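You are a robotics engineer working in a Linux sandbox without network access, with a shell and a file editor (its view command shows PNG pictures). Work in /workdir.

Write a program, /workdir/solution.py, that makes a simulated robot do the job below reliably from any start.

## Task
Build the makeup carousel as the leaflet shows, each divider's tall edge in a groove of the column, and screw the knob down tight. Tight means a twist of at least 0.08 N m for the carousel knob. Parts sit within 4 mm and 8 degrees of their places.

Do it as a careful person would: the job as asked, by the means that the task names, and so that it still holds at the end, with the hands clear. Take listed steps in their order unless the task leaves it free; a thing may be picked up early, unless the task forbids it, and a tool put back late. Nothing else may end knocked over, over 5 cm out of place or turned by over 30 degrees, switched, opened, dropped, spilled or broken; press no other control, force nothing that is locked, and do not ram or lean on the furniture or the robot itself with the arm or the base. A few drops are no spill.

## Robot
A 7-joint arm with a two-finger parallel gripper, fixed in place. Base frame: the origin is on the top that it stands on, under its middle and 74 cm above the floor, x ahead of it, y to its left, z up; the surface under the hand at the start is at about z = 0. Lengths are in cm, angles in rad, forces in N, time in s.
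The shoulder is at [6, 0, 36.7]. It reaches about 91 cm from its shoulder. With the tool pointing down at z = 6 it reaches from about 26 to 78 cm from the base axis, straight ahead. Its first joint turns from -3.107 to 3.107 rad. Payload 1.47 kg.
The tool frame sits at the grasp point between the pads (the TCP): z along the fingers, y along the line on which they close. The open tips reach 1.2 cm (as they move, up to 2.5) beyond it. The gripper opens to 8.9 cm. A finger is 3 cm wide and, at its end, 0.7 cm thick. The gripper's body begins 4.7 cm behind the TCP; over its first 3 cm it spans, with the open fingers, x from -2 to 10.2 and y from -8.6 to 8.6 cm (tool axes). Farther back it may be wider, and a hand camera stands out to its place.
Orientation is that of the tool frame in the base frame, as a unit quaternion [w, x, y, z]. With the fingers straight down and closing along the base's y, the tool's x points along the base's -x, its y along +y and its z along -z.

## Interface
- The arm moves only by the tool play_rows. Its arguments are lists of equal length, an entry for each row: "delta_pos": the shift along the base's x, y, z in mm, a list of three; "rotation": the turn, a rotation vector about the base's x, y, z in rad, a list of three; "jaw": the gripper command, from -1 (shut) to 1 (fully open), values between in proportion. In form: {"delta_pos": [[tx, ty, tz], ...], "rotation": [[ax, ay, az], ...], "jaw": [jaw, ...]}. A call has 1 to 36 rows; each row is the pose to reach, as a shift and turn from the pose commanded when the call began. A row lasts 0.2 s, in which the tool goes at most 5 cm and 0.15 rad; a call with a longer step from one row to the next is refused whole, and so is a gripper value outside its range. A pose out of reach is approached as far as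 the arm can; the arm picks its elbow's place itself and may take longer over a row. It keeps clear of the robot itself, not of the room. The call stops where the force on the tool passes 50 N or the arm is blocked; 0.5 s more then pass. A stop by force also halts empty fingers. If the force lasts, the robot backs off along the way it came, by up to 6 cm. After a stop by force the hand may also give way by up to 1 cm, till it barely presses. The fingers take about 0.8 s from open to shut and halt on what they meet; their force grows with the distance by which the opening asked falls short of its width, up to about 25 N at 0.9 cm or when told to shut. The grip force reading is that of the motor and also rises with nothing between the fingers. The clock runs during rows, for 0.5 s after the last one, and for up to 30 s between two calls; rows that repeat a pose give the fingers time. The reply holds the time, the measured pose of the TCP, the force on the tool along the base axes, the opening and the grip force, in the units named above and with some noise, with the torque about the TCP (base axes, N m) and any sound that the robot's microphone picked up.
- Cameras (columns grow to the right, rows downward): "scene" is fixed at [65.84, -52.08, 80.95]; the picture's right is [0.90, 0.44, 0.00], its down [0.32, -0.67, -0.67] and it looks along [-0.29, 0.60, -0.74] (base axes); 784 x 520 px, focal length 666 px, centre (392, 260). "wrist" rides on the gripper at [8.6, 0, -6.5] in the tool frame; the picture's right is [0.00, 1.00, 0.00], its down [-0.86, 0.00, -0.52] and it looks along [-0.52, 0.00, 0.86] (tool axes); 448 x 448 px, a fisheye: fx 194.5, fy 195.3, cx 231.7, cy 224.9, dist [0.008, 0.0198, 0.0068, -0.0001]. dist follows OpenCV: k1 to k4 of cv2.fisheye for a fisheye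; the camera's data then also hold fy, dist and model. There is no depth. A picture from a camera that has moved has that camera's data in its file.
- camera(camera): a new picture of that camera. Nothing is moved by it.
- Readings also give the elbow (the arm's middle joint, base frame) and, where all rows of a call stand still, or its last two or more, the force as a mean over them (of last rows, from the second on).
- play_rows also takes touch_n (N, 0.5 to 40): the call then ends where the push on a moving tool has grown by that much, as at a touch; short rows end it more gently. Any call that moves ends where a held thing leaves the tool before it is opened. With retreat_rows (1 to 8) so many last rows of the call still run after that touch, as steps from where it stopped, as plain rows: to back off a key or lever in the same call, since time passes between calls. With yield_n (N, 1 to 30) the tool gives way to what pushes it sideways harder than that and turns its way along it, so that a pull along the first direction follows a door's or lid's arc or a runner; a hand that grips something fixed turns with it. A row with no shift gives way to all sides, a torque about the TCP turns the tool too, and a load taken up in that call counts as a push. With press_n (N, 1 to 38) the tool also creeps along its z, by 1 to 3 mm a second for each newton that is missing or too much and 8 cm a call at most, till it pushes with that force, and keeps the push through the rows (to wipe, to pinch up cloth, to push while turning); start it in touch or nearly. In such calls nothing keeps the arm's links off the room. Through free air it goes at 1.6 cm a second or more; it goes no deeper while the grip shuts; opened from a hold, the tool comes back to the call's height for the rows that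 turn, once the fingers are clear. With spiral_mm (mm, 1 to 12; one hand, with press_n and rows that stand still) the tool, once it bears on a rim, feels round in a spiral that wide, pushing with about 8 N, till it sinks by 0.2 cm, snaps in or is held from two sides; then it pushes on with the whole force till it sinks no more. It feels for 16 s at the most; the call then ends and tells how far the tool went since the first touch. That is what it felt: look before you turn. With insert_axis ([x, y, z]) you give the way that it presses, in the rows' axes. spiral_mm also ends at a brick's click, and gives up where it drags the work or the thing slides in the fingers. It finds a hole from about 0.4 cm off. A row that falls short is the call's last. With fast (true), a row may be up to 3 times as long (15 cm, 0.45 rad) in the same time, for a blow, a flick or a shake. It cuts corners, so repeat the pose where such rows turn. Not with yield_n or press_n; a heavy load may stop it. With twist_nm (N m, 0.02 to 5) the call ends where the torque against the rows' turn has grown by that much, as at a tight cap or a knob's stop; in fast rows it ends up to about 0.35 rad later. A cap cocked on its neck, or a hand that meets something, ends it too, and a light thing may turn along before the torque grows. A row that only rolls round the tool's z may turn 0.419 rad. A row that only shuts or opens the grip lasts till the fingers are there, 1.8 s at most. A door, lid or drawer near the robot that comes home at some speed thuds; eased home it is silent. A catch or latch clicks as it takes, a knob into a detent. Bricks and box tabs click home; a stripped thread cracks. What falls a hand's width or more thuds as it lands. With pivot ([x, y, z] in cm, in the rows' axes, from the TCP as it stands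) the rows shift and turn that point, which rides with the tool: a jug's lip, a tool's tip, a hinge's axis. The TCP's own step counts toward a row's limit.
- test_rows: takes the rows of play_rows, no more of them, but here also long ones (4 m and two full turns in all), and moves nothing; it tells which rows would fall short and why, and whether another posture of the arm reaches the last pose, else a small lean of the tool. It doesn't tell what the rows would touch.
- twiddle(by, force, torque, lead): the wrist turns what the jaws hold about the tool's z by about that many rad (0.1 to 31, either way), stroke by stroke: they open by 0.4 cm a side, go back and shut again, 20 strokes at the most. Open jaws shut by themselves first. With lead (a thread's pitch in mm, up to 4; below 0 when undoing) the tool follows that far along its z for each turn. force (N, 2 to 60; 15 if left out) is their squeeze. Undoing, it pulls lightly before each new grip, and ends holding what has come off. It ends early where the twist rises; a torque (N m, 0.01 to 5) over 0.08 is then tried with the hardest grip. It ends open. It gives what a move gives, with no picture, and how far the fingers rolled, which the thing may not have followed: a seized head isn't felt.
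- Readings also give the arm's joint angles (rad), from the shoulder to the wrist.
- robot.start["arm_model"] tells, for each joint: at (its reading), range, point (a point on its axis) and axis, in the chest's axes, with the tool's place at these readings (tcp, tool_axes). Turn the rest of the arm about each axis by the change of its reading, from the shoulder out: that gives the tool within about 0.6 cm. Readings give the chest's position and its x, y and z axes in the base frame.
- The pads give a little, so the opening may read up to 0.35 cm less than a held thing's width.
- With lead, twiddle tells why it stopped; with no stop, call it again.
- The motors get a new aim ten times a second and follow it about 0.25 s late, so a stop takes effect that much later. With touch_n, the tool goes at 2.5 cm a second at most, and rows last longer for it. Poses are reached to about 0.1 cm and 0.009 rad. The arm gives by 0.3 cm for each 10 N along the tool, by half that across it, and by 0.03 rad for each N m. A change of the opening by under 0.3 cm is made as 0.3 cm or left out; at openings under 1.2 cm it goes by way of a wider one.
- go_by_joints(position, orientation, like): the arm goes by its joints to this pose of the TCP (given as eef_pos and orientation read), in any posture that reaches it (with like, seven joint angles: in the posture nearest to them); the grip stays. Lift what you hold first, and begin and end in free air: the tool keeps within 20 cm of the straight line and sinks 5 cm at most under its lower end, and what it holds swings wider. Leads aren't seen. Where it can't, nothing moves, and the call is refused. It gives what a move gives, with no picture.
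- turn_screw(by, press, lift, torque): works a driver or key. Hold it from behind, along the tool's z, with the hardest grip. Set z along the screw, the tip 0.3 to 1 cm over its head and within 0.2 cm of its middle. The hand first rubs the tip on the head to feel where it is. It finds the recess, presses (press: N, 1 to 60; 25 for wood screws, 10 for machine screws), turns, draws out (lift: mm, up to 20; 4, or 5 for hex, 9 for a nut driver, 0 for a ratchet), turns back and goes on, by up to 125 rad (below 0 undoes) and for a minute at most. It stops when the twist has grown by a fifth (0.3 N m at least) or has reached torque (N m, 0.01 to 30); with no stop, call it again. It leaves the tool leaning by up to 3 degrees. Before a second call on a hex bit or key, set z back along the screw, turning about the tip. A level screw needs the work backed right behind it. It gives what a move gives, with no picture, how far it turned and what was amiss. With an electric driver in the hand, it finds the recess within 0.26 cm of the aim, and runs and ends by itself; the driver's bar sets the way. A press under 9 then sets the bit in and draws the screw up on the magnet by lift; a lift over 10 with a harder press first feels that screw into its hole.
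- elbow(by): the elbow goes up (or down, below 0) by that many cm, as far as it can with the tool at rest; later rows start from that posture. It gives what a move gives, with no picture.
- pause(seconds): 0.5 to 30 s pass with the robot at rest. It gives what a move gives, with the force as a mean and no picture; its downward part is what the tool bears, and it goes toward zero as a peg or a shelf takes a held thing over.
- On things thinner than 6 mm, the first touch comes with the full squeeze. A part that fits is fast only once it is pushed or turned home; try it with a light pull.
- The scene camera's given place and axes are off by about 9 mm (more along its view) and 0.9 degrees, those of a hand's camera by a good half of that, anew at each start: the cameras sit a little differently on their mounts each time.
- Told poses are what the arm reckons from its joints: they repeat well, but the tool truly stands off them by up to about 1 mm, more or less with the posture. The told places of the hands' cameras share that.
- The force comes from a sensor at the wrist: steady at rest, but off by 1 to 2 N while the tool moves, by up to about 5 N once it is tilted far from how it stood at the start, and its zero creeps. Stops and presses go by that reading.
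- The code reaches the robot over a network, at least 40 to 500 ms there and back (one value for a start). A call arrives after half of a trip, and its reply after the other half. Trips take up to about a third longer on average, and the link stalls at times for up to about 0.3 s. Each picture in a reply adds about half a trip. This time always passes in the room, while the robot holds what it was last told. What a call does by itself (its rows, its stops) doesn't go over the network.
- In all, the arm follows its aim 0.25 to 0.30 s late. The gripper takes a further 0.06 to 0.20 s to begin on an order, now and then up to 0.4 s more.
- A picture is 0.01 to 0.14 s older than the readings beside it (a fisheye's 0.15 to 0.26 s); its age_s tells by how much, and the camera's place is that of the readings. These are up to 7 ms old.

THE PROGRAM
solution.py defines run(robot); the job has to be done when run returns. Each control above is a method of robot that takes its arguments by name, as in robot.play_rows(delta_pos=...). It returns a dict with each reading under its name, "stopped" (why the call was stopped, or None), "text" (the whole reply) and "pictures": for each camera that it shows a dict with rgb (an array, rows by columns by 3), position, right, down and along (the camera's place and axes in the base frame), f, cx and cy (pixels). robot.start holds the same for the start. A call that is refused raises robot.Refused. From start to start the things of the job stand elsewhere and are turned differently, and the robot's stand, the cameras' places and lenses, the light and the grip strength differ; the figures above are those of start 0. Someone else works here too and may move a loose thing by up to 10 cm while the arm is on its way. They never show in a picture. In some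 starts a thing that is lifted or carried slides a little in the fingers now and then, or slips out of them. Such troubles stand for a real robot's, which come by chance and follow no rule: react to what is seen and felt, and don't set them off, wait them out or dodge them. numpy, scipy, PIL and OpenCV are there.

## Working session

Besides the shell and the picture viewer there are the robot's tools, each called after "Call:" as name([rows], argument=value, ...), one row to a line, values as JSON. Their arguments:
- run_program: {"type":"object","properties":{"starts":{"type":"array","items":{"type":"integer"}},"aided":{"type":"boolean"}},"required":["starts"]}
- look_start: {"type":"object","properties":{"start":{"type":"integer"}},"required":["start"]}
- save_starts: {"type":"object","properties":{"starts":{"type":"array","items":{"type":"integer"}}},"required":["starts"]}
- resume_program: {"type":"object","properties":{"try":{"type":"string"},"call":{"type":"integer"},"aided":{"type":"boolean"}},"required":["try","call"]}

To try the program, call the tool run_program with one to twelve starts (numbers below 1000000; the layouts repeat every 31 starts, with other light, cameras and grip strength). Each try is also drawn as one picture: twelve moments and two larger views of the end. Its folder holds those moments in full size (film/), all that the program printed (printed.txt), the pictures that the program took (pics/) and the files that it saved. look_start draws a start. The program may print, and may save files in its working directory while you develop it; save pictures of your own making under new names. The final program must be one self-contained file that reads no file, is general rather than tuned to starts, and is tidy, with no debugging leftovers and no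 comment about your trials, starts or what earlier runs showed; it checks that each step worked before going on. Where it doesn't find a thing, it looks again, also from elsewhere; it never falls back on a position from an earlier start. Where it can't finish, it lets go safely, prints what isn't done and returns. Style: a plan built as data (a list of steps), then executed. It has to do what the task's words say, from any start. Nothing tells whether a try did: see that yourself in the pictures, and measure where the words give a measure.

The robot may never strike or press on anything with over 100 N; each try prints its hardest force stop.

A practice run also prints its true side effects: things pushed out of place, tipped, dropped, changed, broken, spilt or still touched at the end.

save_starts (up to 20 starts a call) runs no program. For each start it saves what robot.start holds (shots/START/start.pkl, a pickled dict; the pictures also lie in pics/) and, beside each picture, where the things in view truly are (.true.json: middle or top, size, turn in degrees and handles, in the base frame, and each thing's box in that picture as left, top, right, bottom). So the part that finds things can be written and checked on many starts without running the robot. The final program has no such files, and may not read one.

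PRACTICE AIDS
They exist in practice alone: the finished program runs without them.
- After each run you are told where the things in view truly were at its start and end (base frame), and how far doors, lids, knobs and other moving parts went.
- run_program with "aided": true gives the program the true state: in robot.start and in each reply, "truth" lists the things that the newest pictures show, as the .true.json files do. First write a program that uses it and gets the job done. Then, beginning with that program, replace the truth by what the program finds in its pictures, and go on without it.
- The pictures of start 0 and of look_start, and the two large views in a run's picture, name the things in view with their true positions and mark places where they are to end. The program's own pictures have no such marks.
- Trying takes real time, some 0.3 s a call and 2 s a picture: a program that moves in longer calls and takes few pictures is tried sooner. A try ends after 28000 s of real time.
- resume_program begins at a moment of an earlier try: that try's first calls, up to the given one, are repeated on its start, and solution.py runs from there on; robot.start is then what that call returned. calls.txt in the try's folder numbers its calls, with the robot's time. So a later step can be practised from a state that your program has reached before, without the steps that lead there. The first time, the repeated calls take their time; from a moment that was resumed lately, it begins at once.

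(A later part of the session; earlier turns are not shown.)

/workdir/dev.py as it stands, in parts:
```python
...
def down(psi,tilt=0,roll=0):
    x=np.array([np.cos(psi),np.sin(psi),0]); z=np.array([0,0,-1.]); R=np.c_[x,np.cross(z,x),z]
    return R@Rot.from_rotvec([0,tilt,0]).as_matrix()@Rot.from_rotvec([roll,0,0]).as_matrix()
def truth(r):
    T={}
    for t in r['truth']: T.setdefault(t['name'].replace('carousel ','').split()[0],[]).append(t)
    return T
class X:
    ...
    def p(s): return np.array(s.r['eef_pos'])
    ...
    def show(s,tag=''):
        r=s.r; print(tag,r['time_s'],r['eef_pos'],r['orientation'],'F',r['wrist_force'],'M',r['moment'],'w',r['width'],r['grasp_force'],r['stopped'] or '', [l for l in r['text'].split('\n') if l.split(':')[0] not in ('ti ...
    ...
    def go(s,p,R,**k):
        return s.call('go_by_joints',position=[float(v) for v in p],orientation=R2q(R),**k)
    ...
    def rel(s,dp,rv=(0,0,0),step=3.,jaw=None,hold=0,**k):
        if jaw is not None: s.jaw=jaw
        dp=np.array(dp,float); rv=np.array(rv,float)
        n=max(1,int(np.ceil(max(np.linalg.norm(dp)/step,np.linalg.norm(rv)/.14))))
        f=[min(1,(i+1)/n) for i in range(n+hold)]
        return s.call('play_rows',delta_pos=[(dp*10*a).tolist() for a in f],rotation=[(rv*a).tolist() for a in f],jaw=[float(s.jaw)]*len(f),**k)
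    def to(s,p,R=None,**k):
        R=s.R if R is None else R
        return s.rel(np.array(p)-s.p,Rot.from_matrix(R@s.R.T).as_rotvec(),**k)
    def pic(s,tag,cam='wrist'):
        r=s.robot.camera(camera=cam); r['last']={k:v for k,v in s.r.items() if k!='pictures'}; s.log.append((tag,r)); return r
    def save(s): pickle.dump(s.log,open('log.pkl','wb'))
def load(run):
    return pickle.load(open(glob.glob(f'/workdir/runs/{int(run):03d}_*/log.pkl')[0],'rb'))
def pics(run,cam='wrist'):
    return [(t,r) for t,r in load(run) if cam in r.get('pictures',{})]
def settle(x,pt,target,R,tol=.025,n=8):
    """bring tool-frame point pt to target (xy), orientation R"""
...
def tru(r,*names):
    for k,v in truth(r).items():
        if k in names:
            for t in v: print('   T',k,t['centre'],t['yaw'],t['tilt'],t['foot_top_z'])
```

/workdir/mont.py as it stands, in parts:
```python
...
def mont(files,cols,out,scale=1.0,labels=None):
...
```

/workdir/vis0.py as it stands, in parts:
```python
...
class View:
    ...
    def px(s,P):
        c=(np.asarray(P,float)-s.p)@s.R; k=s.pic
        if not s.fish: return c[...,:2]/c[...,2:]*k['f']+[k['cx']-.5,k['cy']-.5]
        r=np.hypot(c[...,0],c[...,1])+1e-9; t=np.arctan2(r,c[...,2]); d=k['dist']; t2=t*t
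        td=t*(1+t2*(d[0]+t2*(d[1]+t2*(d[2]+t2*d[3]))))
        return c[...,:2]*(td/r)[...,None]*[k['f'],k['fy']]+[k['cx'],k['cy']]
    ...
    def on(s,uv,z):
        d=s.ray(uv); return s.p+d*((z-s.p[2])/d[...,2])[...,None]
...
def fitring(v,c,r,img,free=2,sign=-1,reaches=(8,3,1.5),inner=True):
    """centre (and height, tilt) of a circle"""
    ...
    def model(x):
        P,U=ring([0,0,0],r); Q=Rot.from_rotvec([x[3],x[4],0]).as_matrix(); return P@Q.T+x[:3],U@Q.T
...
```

View /workdir/tmp/m1.png

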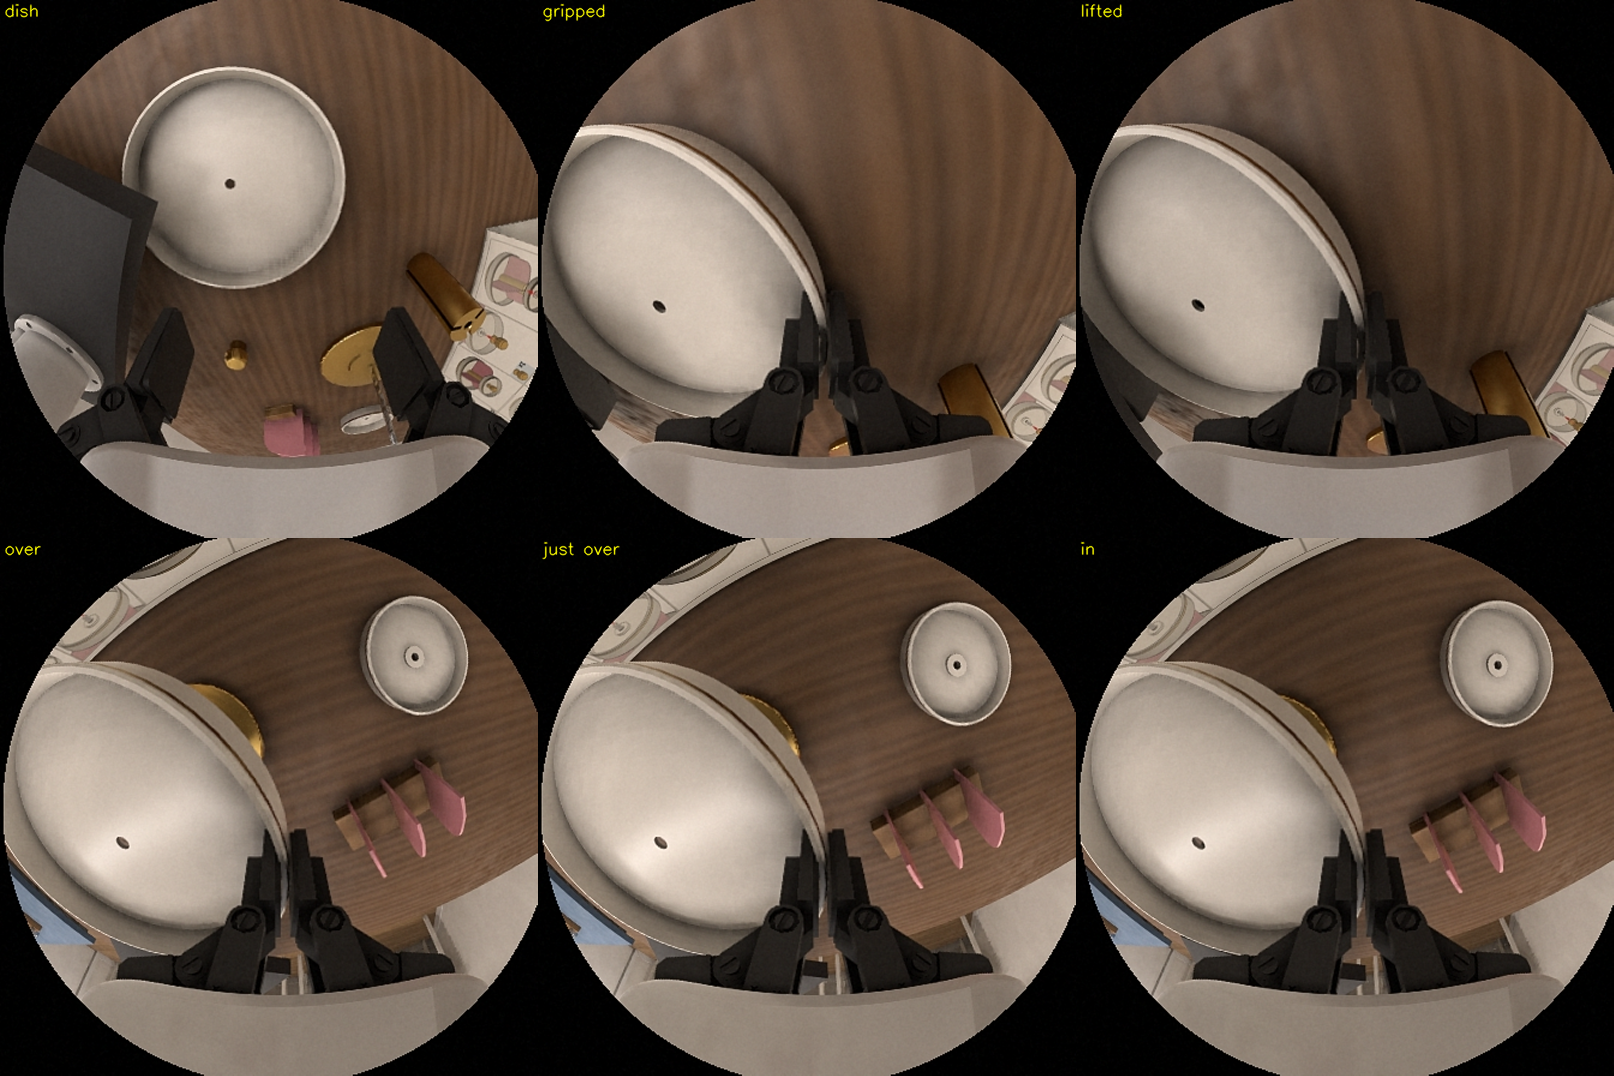

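```bash
cd /workdir; cat >> vis0.py <<'E'
def dot(v,P,rad=14):
    uv=v.px(P); g=v.lin.mean(2); u0,v0=np.round(uv).astype(int)
    w=g[v0-rad:v0+rad+1,u0-rad:u0+rad+1]; bg=np.median(w); s=ndimage.gaussian_filter(w,1.2)
    lab,n=ndimage.label(w<(bg+s.min())/2); k=lab[np.unravel_index(s.argmin(),s.shape)]
    m=ndimage.binary_dilation(lab==k,iterations=2); wt=np.clip((bg-w)/(bg-s.min()),0,1)*m
    c=ndimage.center_of_mass(wt); return np.array([c[1]+u0-rad,c[0]+v0-rad]),wt.sum()
E
cat > solution.py <<'E'
import sys; sys.path.insert(0,'/workdir')
from dev import *; from vis0 import *
fix=np.load('/workdir/tmp/fix0.npy')
def run(robot):
    x=X(robot); T=truth(robot.start)
    def look(tag,*names):
        r=x.pic(tag); tru(r,*names); return View(r['pictures']['wrist'],fix)
    try:
        x.go([40,8,25],down(0.2)); x.to([40.5,10,17],hold=2); v=look('foot')
        f,n,e=fitring(v,[45.3,10.9,.6],7.55,v.lin[...,0]-v.lin[...,2],free=3,inner=False); print('foot',f,n,e)
        R=down(np.radians(120)); x.go([24,22,25],R); x.to([23,22,15],hold=2); v=look('dish')
        d,n,e=fitring(v,[17.2,23.2,2.8],9.5,v.lin[...,2],free=3); print('dish',d,n,e)
        print('hole',v.on(dot(v,d[:3]*[1,1,0])[0],.3))
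        u=np.array([np.cos(np.radians(30)),np.sin(np.radians(30)),0])
        g=d[:3]*[1,1,0]+u*9.35
        x.rel([0,0,0],jaw=-.5); x.to(g+[0,0,8],R); x.to(g+[0,0,3.1],R,touch_n=3,hold=1); x.show('down')
        x.rel([0,0,0],jaw=-1,hold=2); x.show('grip'); v=look('gripped')
        hw=v.on(dot(v,d[:3]*[1,1,0])[0],.3); h0=v.tR.T@(hw-v.tp); print('hole in tool',h0)
        x.rel([0,0,1.5],hold=3); x.show('lift')
        x.rel([8,2,0],step=2); x.rel([0,0,14.5],hold=3); x.show('up')
        R2=down(np.radians(20)); x.to(x.p+[5,-6,0],R2)
        tip=np.r_[f[:2],14.3]
        x.to(tip+[0,0,1.5]-R2@h0,R2,hold=3); x.show('over'); v=look('over','large')
        ray=v.tR.T@v.ray(dot(v,v.tp+v.tR@h0)[0]); o=v.tR.T@(v.p-v.tp); h=o+ray*(h0[1]-o[1])/ray[1]; print('hole now',h)
        settle(x,h,tip+[0,0,.6],R2); x.rel([0,0,0],hold=2); v=look('just over','large'); x.show()
        x.rel([0,0,-1.8],step=.15,touch_n=1.5); x.show('in?'); v=look('in','large','foot')
        if x.r['stopped']: return
        for i in range(4): x.rel([0,0,-2.5],step=.5,touch_n=4); x.show('down')
        x.rel([0,0,-2],step=.15,touch_n=3); x.show('seat'); x.rel([0,0,0],hold=2); x.show()
        x.rel([0,0,0],jaw=-.5); x.show('open'); x.rel([0,0,16],hold=2); v=look('done','large','foot')
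        # column
        R=down(.3); x.to([x.p[0],x.p[1],20],jaw=1); x.to(np.r_[f[:2],20]-R[:,0]*6,R); x.to(np.r_[f[:2],18]-R[:,0]*6,R,hold=2); v=look('rod in dish')
        d,n,e=fitring(v,np.r_[f[:2],4.6],9.5,v.lin[...,2],free=3); print('dish',d,n,e)
        tip=np.r_[d[:2],14.3]
        R=down(np.radians(6)); c=np.array([39.9,26.1,0]); x.to(c+[0,0,20]-R[:,0]*6,R); x.to(c+[0,0,14]-R[:,0]*6,R,hold=2); v=look('col')
        c,n,e=fitring(v,c+[0,0,10],2,v.lin[...,0]-v.lin[...,2],free=2,inner=False); print('col',c,n,e); c=c[:3]
        x.rel([0,0,0],jaw=.4); x.to(c+[0,0,4],R); x.to(c+[0,0,-.5],R,touch_n=3,hold=1); x.show('down')
        x.rel([0,0,0],jaw=-1,hold=2); x.show('grip'); v=look('gripped','grooved')
        x.rel([0,0,3],hold=3); x.show('lift'); x.rel([0,0,13],hold=2); v=look('up','grooved')
        h=np.array([0,0,9.5]); x.to(tip+[0,0,1.5]-R@h,R,hold=2); v=look('over','grooved')
        settle(x,h,tip+[0,0,.5],R); x.rel([0,0,0],hold=2); v=look('just over','grooved'); x.show()
        x.rel([0,0,-1.8],step=.15,touch_n=2.5); x.show('in?'); v=look('in','grooved','foot')
        if x.r['stopped']: return
        for i in range(4): x.rel([0,0,-2.5],step=.5,touch_n=5); x.show('down')
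        x.rel([0,0,-2],step=.15,touch_n=4); x.show('seat'); x.rel([0,0,0],hold=2); x.show()
        x.rel([0,0,0],jaw=.4); x.show('open'); x.rel([0,0,7],hold=2); x.rel([-6,0,0],hold=2); v=look('done','grooved','large','foot')
    finally: x.save()
E
sed -i "s/,r\['stopped'\] or '', \[l for l in r\['text'\].split('\\\\n') if l.split/,'STOP' if r['stopped'] else '', [l[:150] for l in r['text'].split('\\\\n') if l.split/" dev.py; grep -n STOP dev.py | cut -c1-50
```

```text
21:        r=s.r; print(tag,r['time_s'],r['eef_pos
```

Call:
run_program(starts=[0], aided=true)

```text
start 0: the program ran to its end; ended at 46 s after 25 calls; force stops 0; side effects: mc lower is still touched; picture: runs/008_start0/film.png
truly, at the start (base frame, cm): carousel foot middle [45.3, 10.9, 7.1], turned -115.0 degrees; large carousel dish middle [17.2, 23.2, 1.4], turned 115.0 degrees; grooved column middle [39.9, 26.1, 5.0], turned 6.0 degrees; carousel divider middle [43.2, -11.0, 5.4], turned -126.0 degrees; carousel divider middle [47.3, -13.9, 5.4], turned -126.0 degrees; carousel divider middle [51.4, -16.8, 5.4], turned -126.0 degrees; small carousel dish middle [64.1, -7.4, 1.2], turned 73.0 degrees; carousel knob middle [26.9, 4.0, 1.7], turned -142.0 degrees; slotted block middle [47.3, -13.9, 1.1], turned -36.0 degrees
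truly, at the end (base frame, cm): carousel foot middle [45.3, 10.9, 7.1], turned -115.0 degrees; large carousel dish middle [45.4, 10.8, 15.5], turned 16.0 degrees; carousel divider middle [43.2, -11.0, 5.4], turned -126.0 degrees; carousel divider middle [47.3, -13.9, 5.4], turned -126.0 degrees; carousel divider middle [51.4, -16.8, 5.4], turned -126.0 degrees; small carousel dish middle [64.1, -7.4, 1.2], turned 73.0 degrees; carousel knob middle [26.9, 4.0, 1.7], turned -142.0 degrees; slotted block middle [47.3, -13.9, 1.1], turned -36.0 degrees; leaflet middle [66.3, 27.0, 13.3], turned -46.0 degrees
foot [45.19376526 10.7919198   0.60232568  0.          0.        ] 90 0.15082722303160287
dish [17.21351244 23.0612883   2.75771621  0.          0.        ] 73 0.12167042495115427
hole [17.20824408 23.0226841   0.3       ]
down 18.4 [25.3, 27.69, 3.14] [0.001, 0.501, 0.866, -0.002] F [-0.3, -0.1, 0.1] M [0.02, -0.04, 0.0] w 2.24 0.0  
grip 20.4 [25.29, 27.66, 3.09] [-0.001, 0.5, 0.866, 0.0] F [-0.5, -0.3, 0.1] M [0.01, -0.05, 0.02] w 0.44 23.2  ['mean force: [-0.32, -0.15, 0.21]']
hole in tool [-0.23407818 -9.51392523  2.810297  ]
lift 22.8 [25.31, 27.7, 4.61] [0.0, 0.5, 0.866, 0.002] F [-0.1, -0.5, -1.8] M [0.16, -0.17, -0.01] w 0.44 23.6  ['mean force: [-0.13, -0.61, -1.64]']
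up 27.2 [33.3, 29.65, 19.1] [-0.001, 0.499, 0.866, 0.001] F [-0.3, -0.3, -2.1] M [0.14, -0.2, -0.01] w 0.44 23.5  ['mean force: [-0.57, -0.36, -1.75]']
over 34.3 [48.65, 1.92, 18.6] [-0.001, 0.985, 0.173, -0.001] F [-0.2, 0.2, -1.8] M [-0.19, -0.09, 0.0] w 0.44 23.7  ['mean force: [-0.12, -0.28, -1.62]']
   T large [45.3, 10.7, 16.8] 16.0 1 [15.3, 18.3]
hole now [-0.24066489 -9.51392523  2.93320388]
settle 3 [ 0.02  -0.009  0.02 ]
   T large [45.4, 10.7, 16.0] 16.0 1 [14.4, 17.6]
 41.8 [48.65, 1.94, 17.85] [0.002, 0.985, 0.173, 0.0] F [-0.4, 0.1, -1.5] M [-0.19, -0.13, -0.01] w 0.44 23.2  ['mean force: [-0.45, 0.09, -1.49]']
in? 44.6 [48.67, 2.03, 17.25] [0.002, 0.985, 0.173, 0.0] F [-1.2, 1.2, -2.0] M [-0.11, -0.08, 0.04] w 0.44 24.1 STOP ["stopped in row 6: the force on the tool changed by as much as was asked; the commanded pose now lies on the row's line, as far along as the tool got"]
   T foot [45.3, 10.9, 7.1] -115.0 0 [0.0, 14.3]
   T large [45.4, 10.8, 15.5] 16.0 1 [13.9, 17.0]
```

```bash
cd /workdir; sed -i "s/h=o+ray\*(h0\[1\]-o\[1\])/h=o+ray*(-9.35-o[1])/; s/step=.15,touch_n=1.5/step=.15,touch_n=3/; s/step=.15,touch_n=2.5/step=.15,touch_n=4/" solution.py; sed -i "s/\[l\[:150\] for l/[l[:60] for l/" dev.py
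```

```text
(no output)
```

Call:
run_program(starts=[0], aided=true)

```text
start 0: the program ran to its end; ended at 119 s after 69 calls; force stops 0; side effects: none; picture: runs/009_start0/film.png
truly, at the start (base frame, cm): carousel foot middle [45.3, 10.9, 7.1], turned -115.0 degrees; large carousel dish middle [17.2, 23.2, 1.4], turned 115.0 degrees; grooved column middle [39.9, 26.1, 5.0], turned 6.0 degrees; carousel divider middle [43.2, -11.0, 5.4], turned -126.0 degrees; carousel divider middle [47.3, -13.9, 5.4], turned -126.0 degrees; carousel divider middle [51.4, -16.8, 5.4], turned -126.0 degrees; small carousel dish middle [64.1, -7.4, 1.2], turned 73.0 degrees; carousel knob middle [26.9, 4.0, 1.7], turned -142.0 degrees; slotted block middle [47.3, -13.9, 1.1], turned -36.0 degrees
truly, at the end (base frame, cm): carousel foot middle [45.3, 10.9, 7.1], turned -115.0 degrees; large carousel dish middle [45.2, 10.9, 3.2], turned 16.0 degrees; grooved column middle [45.3, 10.8, 7.2], turned 6.0 degrees; carousel divider middle [43.2, -11.0, 5.4], turned -126.0 degrees; carousel divider middle [47.3, -13.9, 5.4], turned -126.0 degrees; carousel divider middle [51.4, -16.8, 5.4], turned -126.0 degrees; small carousel dish middle [64.1, -7.4, 1.2], turned 73.0 degrees; carousel knob middle [26.9, 4.0, 1.7], turned -142.0 degrees; slotted block middle [47.3, -13.9, 1.1], turned -36.0 degrees; leaflet middle [66.3, 27.0, 13.3], turned -46.0 degrees
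 0.985, 0.171, 0.0] F [-0.6, -0.2, 0.6] M [0.02, -0.09, 0.0] w 2.2 0.1  ['mean force: [-0.66, -0.21, 0.37]']
   T foot [45.3, 10.9, 7.1] -115.0 0 [0.0, 14.3]
   T large [45.2, 10.9, 3.2] 16.0 0 [1.8, 4.6]
dish [45.10870845 10.81826637  4.55773809  0.          0.        ] 90 0.07313980216808276
col [39.85121267 26.09429155 10.          0.          0.        ] 53 0.1514587402396989
down 77.9 [39.83, 26.12, 9.58] [-0.001, 0.999, 0.052, -0.001] F [-0.3, -0.5, 0.6] M [0.08, -0.05, 0.0] w 6.2 0.1  
grip 79.8 [39.8, 26.1, 9.55] [-0.002, 0.999, 0.052, -0.001] F [-0.2, -0.2, 0.6] M [0.1, -0.04, 0.0] w 3.96 24.8  ['mean force: [-0.23, -0.31, 0.56]']
   T grooved [39.9, 26.2, 5.0] 6.0 0 [0.0, 10.0]
lift 82.1 [39.85, 26.16, 12.55] [-0.001, 0.999, 0.052, -0.001] F [-0.8, -0.2, -1.0] M [0.03, -0.12, -0.01] w 3.96 25.3  ['mean force: [-1.04, -0.29, -0.74]']
   T grooved [40.0, 26.2, 21.0] 6.0 0 [16.0, 26.0]
   T grooved [45.2, 10.8, 20.8] 6.0 0 [15.8, 25.8]
settle 4 [ 0.002 -0.009 -0.04 ]
   T grooved [45.3, 10.8, 19.8] 6.0 0 [14.8, 24.8]
 96.5 [45.1, 10.76, 24.3] [-0.003, 0.998, 0.056, 0.0] F [-0.6, -0.4, -1.0] M [0.06, -0.1, -0.01] w 3.96 24.4  ['mean force: [-0.57, -0.32, -0.97]']
in? 100.5 [45.12, 10.76, 22.48] [-0.003, 0.998, 0.056, -0.001] F [-0.5, -0.2, -0.5] M [0.04, -0.08, 0.0] w 3.96 24.2  
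   T foot [45.3, 10.9, 7.1] -115.0 0 [0.0, 14.3]
   T grooved [45.3, 10.8, 18.0] 6.0 0 [13.0, 23.0]
down 103.0 [45.14, 10.75, 19.99] [-0.003, 0.998, 0.056, 0.0] F [-0.2, -0.5, -0.6] M [0.08, -0.04, 0.0] w 3.96 25.5  
down 104.9 [45.1, 10.77, 17.42] [-0.003, 0.998, 0.056, -0.001] F [-0.3, -0.6, -0.5] M [0.1, -0.05, 0.0] w 3.96 24.8  
down 106.9 [45.15, 10.73, 14.98] [-0.003, 0.998, 0.056, 0.0] F [-0.7, -0.1, -1.1] M [0.01, -0.1, 0.0] w 3.96 24.9  
down 108.8 [45.17, 10.72, 12.51] [-0.003, 0.998, 0.056, 0.0] F [0.0, -0.2, -0.8] M [0.04, 0.0, 0.0] w 3.96 24.5  
seat 111.2 [45.16, 10.76, 11.76] [-0.003, 0.998, 0.056, 0.0] F [-0.2, 0.1, -0.2] M [0.0, -0.09, 0.0] w 3.96 24.8 STOP ['stopped in row 7: the force on the tool changed by as much a']
 112.7 [45.16, 10.76, 11.76] [-0.002, 0.998, 0.056, 0.0] F [-0.2, 0.1, -0.3] M [0.01, -0.09, 0.01] w 3.96 24.2  ['mean force: [-0.18, 0.02, -0.22]']
open 114.2 [45.16, 10.76, 11.76] [-0.002, 0.998, 0.056, 0.0] F [-0.4, -0.1, 0.1] M [0.02, -0.06, 0.0] w 6.2 0.2  ['mean force: [-0.37, -0.06, -0.06]']
   T foot [45.3, 10.9, 7.1] -115.0 0 [0.0, 14.3]
   T large [45.2, 10.9, 3.2] 16.0 0 [1.8, 4.6]
   T grooved [45.3, 10.8, 7.2] 6.0 0 [2.2, 12.2]
```

```bash
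cd /workdir; d=$(ls -d runs/*/ | tail -1); sed -n '10,$p' $d/printed.txt | cut -c1-170 | head -24; python3 - <<'E'
from dev import *; from mont import *
P=pics(9)[6:]
P=[p for p in P if p[0]!='just over']
mont([r['pictures']['wrist']['rgb'][:,:,::-1].copy() for t,r in P],4,'tmp/m1.png',1.0,[t for t,r in P])
E
```

```text
   T large [45.3, 10.7, 16.8] 16.0 1 [15.3, 18.3]
hole now [-0.0990221  -9.35        2.77422536]
settle 2 [-0.016  0.01  -0.079]
   T large [45.2, 10.9, 15.9] 16.0 1 [14.3, 17.5]
 40.3 [48.45, 2.07, 17.75] [0.002, 0.985, 0.172, 0.0] F [-0.3, -0.2, -1.5] M [-0.13, -0.11, 0.0] w 0.44 23.6  ['mean force: [-0.33, -0.3, -1.48]']
in? 44.3 [48.49, 2.06, 15.97] [0.002, 0.985, 0.172, 0.0] F [-0.2, 0.1, -1.5] M [-0.17, -0.12, -0.02] w 0.44 23.5  
   T foot [45.3, 10.9, 7.1] -115.0 0 [0.0, 14.3]
   T large [45.2, 10.8, 14.1] 16.0 1 [12.6, 15.7]
down 46.9 [48.46, 2.07, 13.41] [0.002, 0.985, 0.171, 0.0] F [0.1, -0.4, -1.8] M [-0.12, -0.14, -0.04] w 0.44 23.9  
down 48.9 [48.46, 2.04, 10.9] [0.002, 0.985, 0.171, 0.0] F [0.5, -0.1, -1.9] M [-0.1, -0.1, -0.07] w 0.44 23.6  
down 50.8 [48.48, 2.07, 8.44] [0.002, 0.985, 0.172, 0.001] F [0.2, -0.2, -1.5] M [-0.1, -0.15, -0.06] w 0.44 23.4  
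down 52.7 [48.45, 2.04, 5.91] [0.002, 0.985, 0.171, 0.0] F [0.5, 0.3, -1.9] M [-0.16, -0.08, -0.06] w 0.44 22.7  
seat 55.5 [48.47, 2.07, 4.92] [0.0, 0.985, 0.171, 0.0] F [-0.3, -0.1, -0.3] M [-0.03, -0.15, -0.06] w 0.44 22.9 STOP ['stopped in row 10: the force on the tool changed by
 57.1 [48.48, 2.07, 4.9] [0.0, 0.985, 0.171, 0.0] F [-0.5, -0.3, -0.1] M [0.03, -0.14, -0.03] w 0.44 23.9  ['mean force: [-0.42, -0.2, -0.03]']
open 58.4 [48.47, 2.07, 4.9] [0.0, 0.985, 0.171, 0.0] F [-0.6, -0.2, 0.6] M [0.02, -0.09, 0.0] w 2.2 0.1  ['mean force: [-0.66, -0.21, 0.37]']
   T foot [45.3, 10.9, 7.1] -115.0 0 [0.0, 14.3]
   T large [45.2, 10.9, 3.2] 16.0 0 [1.8, 4.6]
dish [45.10870845 10.81826637  4.55773809  0.          0.        ] 90 0.07313980216808276
col [39.85121267 26.09429155 10.          0.          0.        ] 53 0.1514587402396989
down 77.9 [39.83, 26.12, 9.58] [-0.001, 0.999, 0.052, -0.001] F [-0.3, -0.5, 0.6] M [0.08, -0.05, 0.0] w 6.2 0.1  
grip 79.8 [39.8, 26.1, 9.55] [-0.002, 0.999, 0.052, -0.001] F [-0.2, -0.2, 0.6] M [0.1, -0.04, 0.0] w 3.96 24.8  ['mean force: [-0.23, -0.31, 0.56]']
   T grooved [39.9, 26.2, 5.0] 6.0 0 [0.0, 10.0]
lift 82.1 [39.85, 26.16, 12.55] [-0.001, 0.999, 0.052, -0.001] F [-0.8, -0.2, -1.0] M [0.03, -0.12, -0.01] w 3.96 25.3  ['mean force: [-1.04, -0.29, -0.74]']
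   T grooved [40.0, 26.2, 21.0] 6.0 0 [16.0, 26.0]
```

View /workdir/tmp/m1.png

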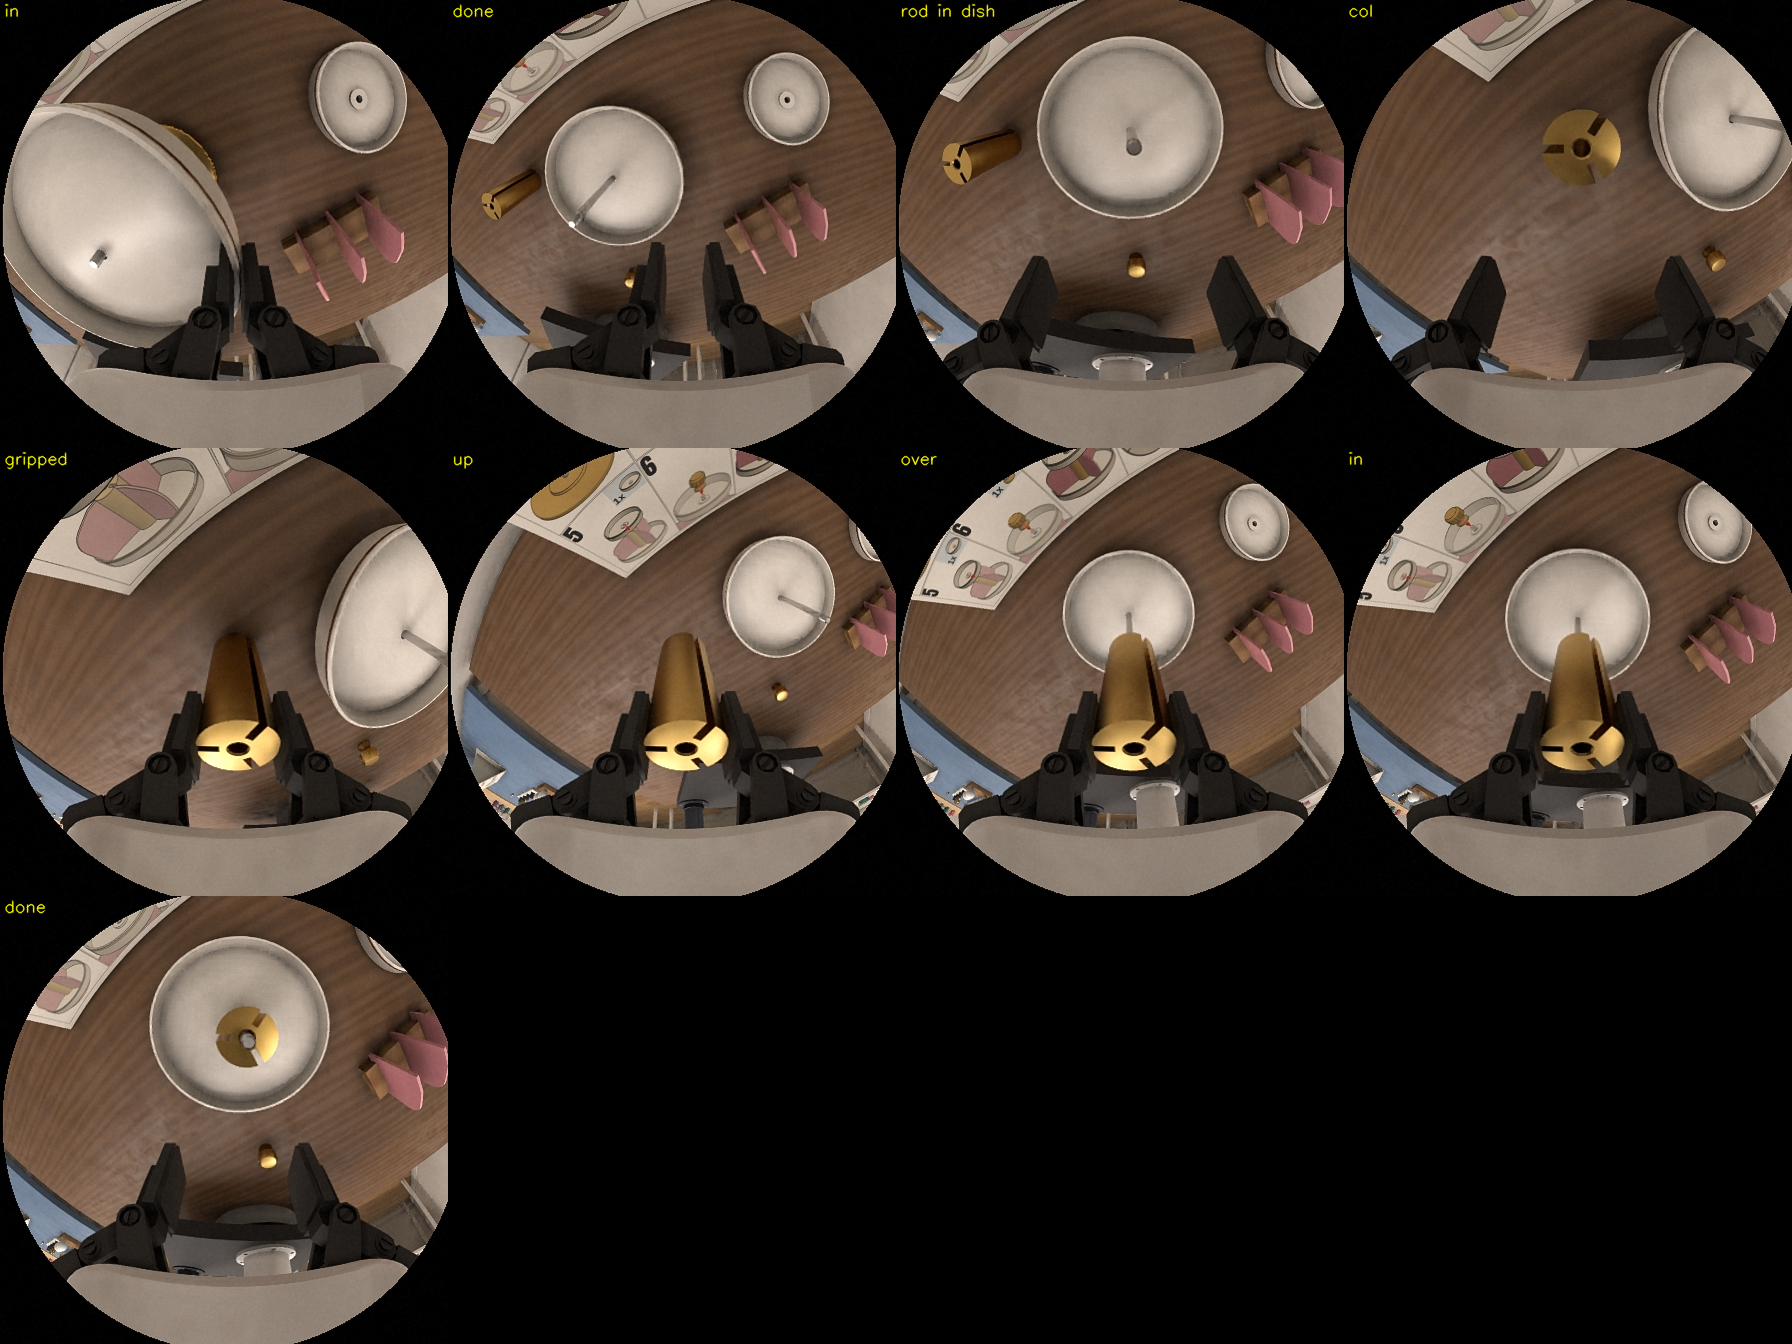

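```bash
cd /workdir
cat >> vis0.py <<'E'
def cedges(v,P,T,reach):
    uv=v.px(P); t=v.px(P+.01*T)-uv; n=t[:,::-1]*[1,-1]; n/=np.linalg.norm(n,axis=1)[:,None]
    s=np.arange(-reach-1,reach+1.01,.25); q=uv[:,None]+s[None,:,None]*n[:,None]
    pr=np.stack([ndimage.map_coordinates(v.lin[...,c],[q[...,1],q[...,0]],order=3,mode='nearest') for c in range(3)],-1)
    g=np.linalg.norm(ndimage.gaussian_filter1d(pr,2,axis=1,order=1)*4,axis=-1)
    i=np.argmax(g[:,4:-4],1)+4; k=np.arange(len(P)); a,b,c=g[k,i-1],g[k,i],g[k,i+1]
    off=s[i]+.25*np.clip(.5*(a-c)/(a-2*b+c-1e-9),-1,1)
    return uv+off[:,None]*n,n,b*((b>=a)&(b>=c))
def fit(v,model,x,reaches=(4,2,1.5)):
    for reach in reaches:
        q,n,g=cedges(v,*model(x),reach); ok=g>.01
        s=least_squares(lambda y:((v.px(model(y)[0])-q)*n).sum(1)[ok],x,loss='cauchy',f_scale=.3); x=s.x
    return x,np.mean(np.abs(s.fun)<.5)
def coltop(x,z=12.2,w=.23,R=2.):
    P=[];T=[]
    for k in range(3):
        a=x[2]+k*2*np.pi/3; u=np.array([np.cos(a),np.sin(a),0]); n=np.array([-u[1],u[0],0])
        for r in np.linspace(1.05,1.85,8):
            for s in (-1,1): P.append(u*r+n*s*w); T.append(u)
        for b in a+np.linspace(.2,2*np.pi/3-.2,16):
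            P.append([R*np.cos(b),R*np.sin(b),0]); T.append([-np.sin(b),np.cos(b),0])
    return np.array(P)+[x[0],x[1],z],np.array(T)
E
cat > solution.py <<'E'
import sys; sys.path.insert(0,'/workdir')
from dev import *; from vis0 import *
fix=np.load('/workdir/tmp/fix0.npy')
def run(robot):
    x=X(robot)
    def look(tag,*names):
        r=x.pic(tag); tru(r,*names); return View(r['pictures']['wrist'],fix)
    try:
        x.jaw=.4
        a=np.radians(-126); u=np.array([np.cos(a),np.sin(a),0]); R=down(a+np.pi)
        c=np.array([43.2,-11.05,0])
        x.rel([0,0,2]); x.to(c+[0,0,20]-R[:,0]*7,R,jaw=-.5); x.to(c+[0,0,14]-R[:,0]*7,R,hold=2); look('rack')
        g=c-u*.5; x.to(g+[0,0,14],R,hold=2); look('above'); x.to(g+[0,0,9.7],R,touch_n=3,hold=1); x.show('down'); look('around')
        x.rel([0,0,0],jaw=-1,hold=2); x.show('grip'); look('gripped','divider')
        x.rel([0,0,3],step=.5,hold=2); x.show('lift'); x.rel([0,0,13],hold=2); look('up')
        a=np.radians(216); u=np.array([np.cos(a),np.sin(a),0]); R=down(a+np.pi); c=np.array([45.2,10.8,0])
        x.to(c+u*8.6+[0,0,25],R); x.to(c+u*8.6+[0,0,22],R,hold=2); v=look('hi'); print(fit(v,coltop,[45.2,10.8,a]))
        x.to(c+u*8.6+[0,0,15],R,hold=2); v=look('lo'); print(fit(v,coltop,[45.2,10.8,a]))
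        x.to(c+u*6.5+[0,0,15],R,hold=2); v=look('near'); print(fit(v,coltop,[45.2,10.8,a]))
        x.to(c+u*6.5+[0,0,22],R); x.to(c+u*5+[0,0,22],R,hold=2); v=look('top','divider'); print(fit(v,coltop,[45.2,10.8,a]))
        x.pic('scene','scene')
    finally: x.save()
E
```

```text
(no output)
```

Call:
resume_program(try="009_start0", call=69, aided=true)

```text
start 0: the program ran to its end; ended at 154 s after 24 calls; force stops 0; side effects: mc divider0 is still touched; picture: runs/010_start0/film.png
truly, at the start (base frame, cm): carousel foot middle [45.3, 10.9, 7.1], turned -115.0 degrees; large carousel dish middle [17.2, 23.2, 1.4], turned 115.0 degrees; grooved column middle [39.9, 26.1, 5.0], turned 6.0 degrees; carousel divider middle [43.2, -11.0, 5.4], turned -126.0 degrees; carousel divider middle [47.3, -13.9, 5.4], turned -126.0 degrees; carousel divider middle [51.4, -16.8, 5.4], turned -126.0 degrees; small carousel dish middle [64.1, -7.4, 1.2], turned 73.0 degrees; carousel knob middle [26.9, 4.0, 1.7], turned -142.0 degrees; slotted block middle [47.3, -13.9, 1.1], turned -36.0 degrees
truly, at the end (base frame, cm): carousel foot middle [45.3, 10.9, 7.1], turned -115.0 degrees; large carousel dish middle [45.2, 10.9, 3.2], turned 16.0 degrees; grooved column middle [45.3, 10.8, 7.2], turned 6.0 degrees; carousel divider middle [40.8, 7.6, 17.7], turned -144.0 degrees; carousel divider middle [47.3, -13.9, 5.4], turned -126.0 degrees; carousel divider middle [51.4, -16.8, 5.4], turned -126.0 degrees; small carousel dish middle [64.1, -7.4, 1.2], turned 73.0 degrees; carousel knob middle [26.9, 4.0, 1.7], turned -142.0 degrees; slotted block middle [47.3, -13.9, 1.1], turned -36.0 degrees; leaflet middle [66.3, 27.0,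 13.3], turned -46.0 degrees
down 130.3 [43.53, -10.69, 9.71] [0.001, 0.89, 0.456, 0.0] F [-0.5, -0.2, 0.2] M [0.03, -0.07, 0.0] w 2.2 0.0  
grip 133.2 [43.49, -10.67, 9.7] [0.0, 0.891, 0.455, -0.001] F [-0.9, 0.1, 0.4] M [0.05, -0.07, 0.01] w 0.4 22.9  ['mean force: [-0.79, -0.05, 0.3]']
   T divider [43.3, -11.1, 5.4] -126.0 0 [0.6, 10.2]
   T divider [47.3, -13.9, 5.4] -126.0 0 [0.6, 10.2]
   T divider [51.4, -16.8, 5.4] -126.0 0 [0.6, 10.2]
lift 136.4 [43.5, -10.66, 12.66] [0.001, 0.891, 0.455, 0.0] F [-0.1, 0.2, -0.4] M [-0.02, -0.03, 0.0] w 0.4 22.8  ['mean force: [-0.26, 0.19, -0.37]']
(array([45.2055378 , 10.76248038,  3.77565148]), np.float64(0.925531914893617))
(array([45.2006364 , 10.75432823,  3.77264098]), np.float64(0.9468085106382979))
(array([45.20145585, 10.76668889,  3.77218952]), np.float64(0.8863636363636364))
   T divider [40.8, 7.6, 17.7] -144.0 1 [12.9, 22.5]
   T divider [47.3, -13.9, 5.4] -126.0 0 [0.6, 10.2]
   T divider [51.4, -16.8, 5.4] -126.0 0 [0.6, 10.2]
(array([45.19205114, 10.7775909 ,  3.76967851]), np.float64(0.9052631578947369))
```

```bash
cd /workdir; ls runs; python3 - <<'E'
from dev import *; from mont import *
P=pics(10)[-9:]
P=[p for p in P if p[0]!='around']
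mont([r['pictures']['wrist']['rgb'][40:360,80:400,::-1].copy() for t,r in P],4,'tmp/m1.png',1.5,[t for t,r in P])
E
```

```text
003_start0
004_start0
005_start0
006_start0
007_start0
008_start0
009_start0
010_start0
```

View /workdir/tmp/m1.png

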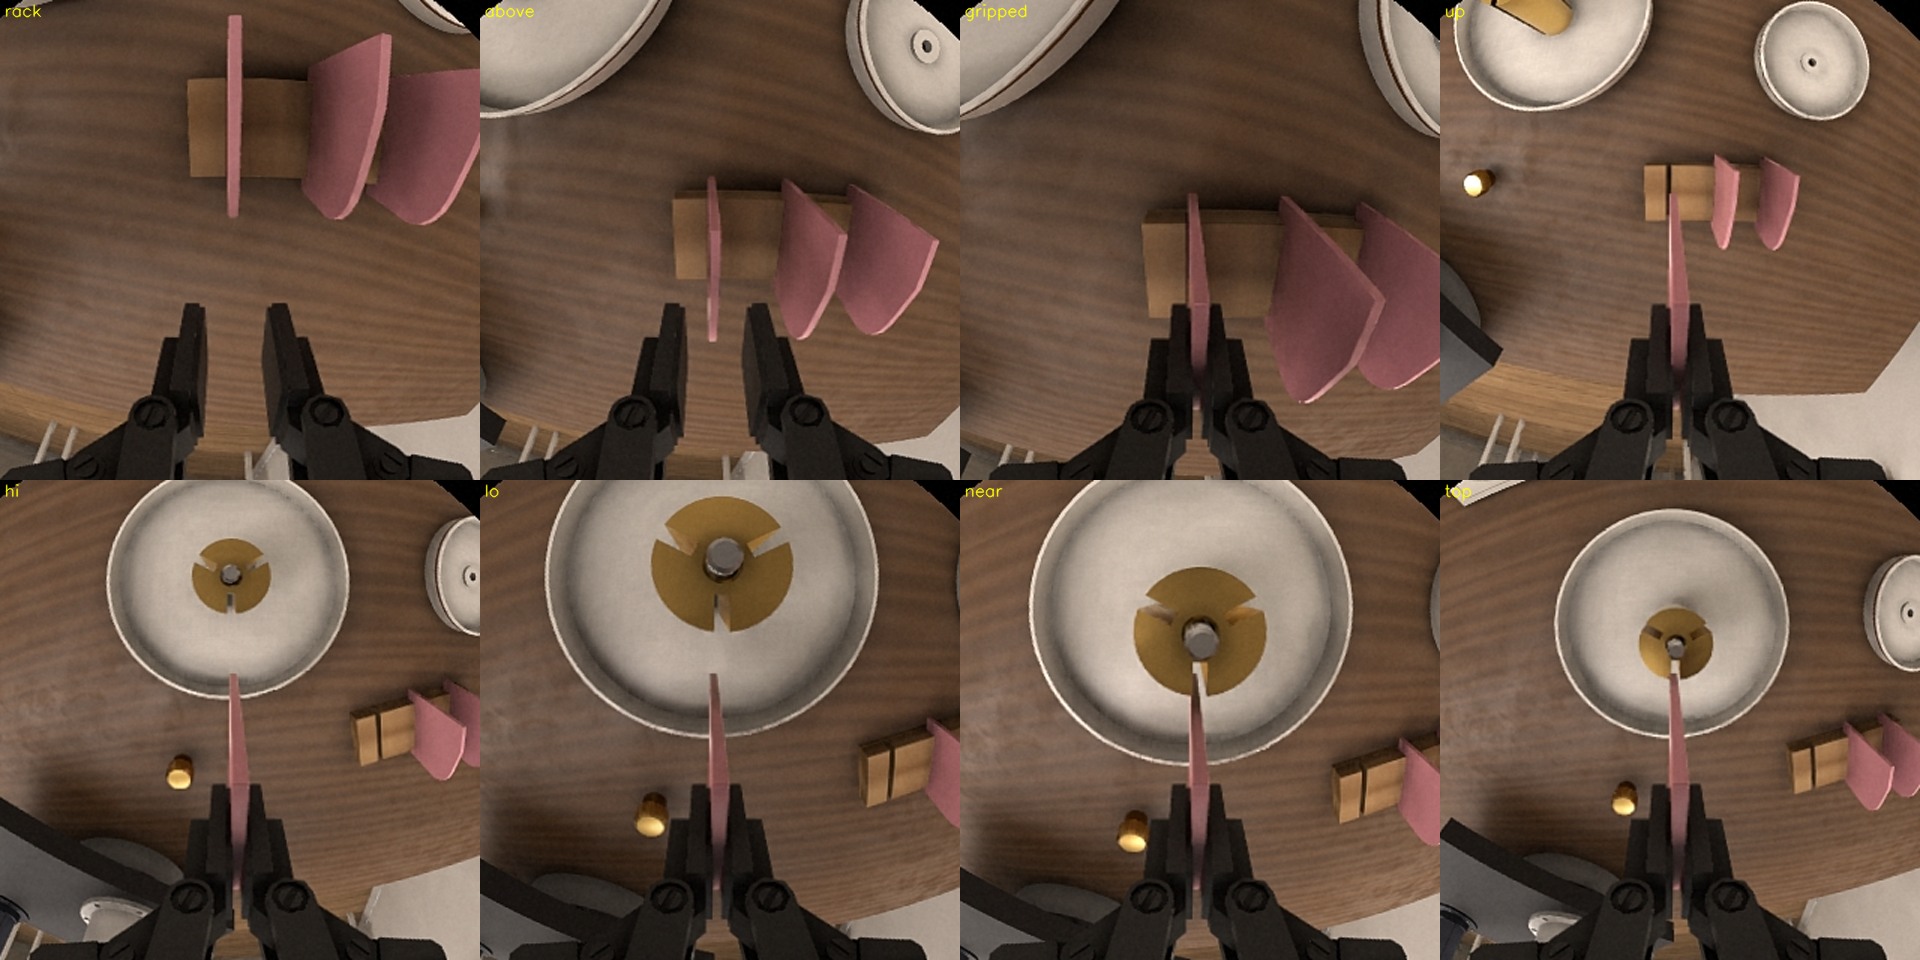

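```bash
cd /workdir; cat > t3.py <<'E'
from dev import *; from vis0 import *
fix=np.load('tmp/fix0.npy')
for t,r in pics(10)[-6:]:
    v=View(r['pictures']['wrist'],fix)
    def m(x):
        z=np.tile(np.linspace(0,8.5,24),2); s=np.repeat([-1,1],24)
        P=np.c_[3.6+0*z,x[0]+x[1]*z/9+s*x[2],z]
        return v.tp+P@v.tR.T,np.tile(v.tR[:,2],(48,1))
    print(t,fit(v,m,[0,0,.2],(2,1.5)))
E
python3 t3.py
cat > solution.py <<'E'
import sys; sys.path.insert(0,'/workdir')
from dev import *; from vis0 import *
fix=np.load('/workdir/tmp/fix0.npy')
def run(robot):
    x=X(robot); x.jaw=-1
    def look(tag,*names):
        r=x.pic(tag); tru(r,*names); return View(r['pictures']['wrist'],fix)
    try:
        x.rel([0,0,0],hold=1)
        c=np.array([45.2,10.76,3.772])
        for off in (0,.03,-.03,.06,-.06,.09,-.09,.13,-.13):
            v=look('top'); c,q=fit(v,coltop,c); a=c[2]
            u=np.array([np.cos(a),np.sin(a),0]); R=down(a+np.pi); n=R[:,1]
            h=np.array([3.6,0,9.1]); tgt=np.array([c[0],c[1],12.5])+u*1.35+n*off
            settle(x,h,tgt,R,tol=.02,n=12)
            x.rel([0,0,0],hold=2); f0=np.array(x.r['wrist_force'])
            x.rel([0,0,-1.3],step=.1,touch_n=4); e=x.p+x.R@h-tgt; st=x.r['stopped']
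            print('off',off,'col',np.round(c,3),'lateral',round(e@n+off,3),'z',round(e[2]+12.5,2),bool(st),np.round(x.R.T@(x.r['wrist_force']-f0),1))
            x.rel([0,0,13-(x.p+x.R@h)[2]],hold=2)
    finally: x.save()
E
```

```text
gripped (array([-0.07707016,  0.01691461,  0.2186498 ]), np.float64(0.9166666666666666))
up (array([-0.08243645,  0.03230684,  0.21892489]), np.float64(0.8))
hi (array([-0.07827686,  0.04092748,  0.22813554]), np.float64(0.7333333333333333))
lo (array([-0.03076382, -0.00109643,  0.19837632]), np.float64(0.8222222222222222))
near (array([-0.04411951,  0.03006671,  0.18788853]), np.float64(0.7674418604651163))
top (array([-0.0278383 , -0.01618972,  0.19660779]), np.float64(0.8333333333333334))
```

Call:
resume_program(try="010_start0", call=91, aided=true)

```text
start 0: the program ran to its end; ended at 295 s after 95 calls; force stops 0; side effects: mc divider0 is still touched; picture: runs/011_start0/film.png
truly, at the start (base frame, cm): carousel foot middle [45.3, 10.9, 7.1], turned -115.0 degrees; large carousel dish middle [17.2, 23.2, 1.4], turned 115.0 degrees; grooved column middle [39.9, 26.1, 5.0], turned 6.0 degrees; carousel divider middle [43.2, -11.0, 5.4], turned -126.0 degrees; carousel divider middle [47.3, -13.9, 5.4], turned -126.0 degrees; carousel divider middle [51.4, -16.8, 5.4], turned -126.0 degrees; small carousel dish middle [64.1, -7.4, 1.2], turned 73.0 degrees; carousel knob middle [26.9, 4.0, 1.7], turned -142.0 degrees; slotted block middle [47.3, -13.9, 1.1], turned -36.0 degrees
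truly, at the end (base frame, cm): carousel foot middle [45.3, 10.9, 7.1], turned -115.0 degrees; large carousel dish middle [45.2, 10.9, 3.2], turned 16.0 degrees; grooved column middle [45.2, 10.8, 7.2], turned 5.0 degrees; carousel divider middle [40.6, 7.9, 17.8], turned -146.0 degrees; carousel divider middle [47.3, -13.9, 5.4], turned -126.0 degrees; carousel divider middle [51.4, -16.8, 5.4], turned -126.0 degrees; small carousel dish middle [64.1, -7.4, 1.2], turned 73.0 degrees; carousel knob middle [26.9, 4.0, 1.7], turned -142.0 degrees; slotted block middle [47.3, -13.9, 1.1], turned -36.0 degrees; leaflet middle [66.3, 27.0, 13.3], turned -46.0 degrees
settle 11 [ 0.012 -0.015 -0.011]
off 0 col [45.202 10.787  3.769] lateral -0.001 z 11.17 False [0.2 0.3 0.1]
settle 1 [-0.001 -0.01   0.029]
off 0.03 col [45.194 10.794  3.762] lateral 0.014 z 11.16 False [ 0.  -0.2 -0.3]
settle 1 [-0.001 -0.02   0.029]
off -0.03 col [45.154 10.77   3.748] lateral -0.035 z 11.2 False [-0.5 -0.2  0.2]
settle 2 [-0.008 -0.005  0.012]
off 0.06 col [45.16  10.774  3.744] lateral 0.064 z 11.12 False [0.1 0.3 0.6]
settle 3 [ 0.004  0.018 -0.019]
off -0.06 col [45.168 10.775  3.766] lateral -0.043 z 11.21 False [-0.5  0.1 -0.1]
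settle 11 [ 0.008 -0.032 -0.018]
off 0.09 col [45.149 10.771  3.748] lateral 0.073 z 11.23 False [ 0.1  0.1 -0.3]
settle 3 [ 0.005 -0.003  0.012]
off -0.09 col [45.172 10.757  3.769] lateral -0.069 z 11.17 False [-0.2  0.3 -0.5]
settle 11 [ 0.036  0.003 -0.008]
off 0.13 col [45.146 10.777  3.756] lateral 0.129 z 12.18 True [-0.2  0.5 -1.1]
settle 4 [ 0.005 -0.005  0.005]
off -0.13 col [45.127 10.781  3.745] lateral -0.138 z 12.17 True [-0.3  0.3 -0.9]
```

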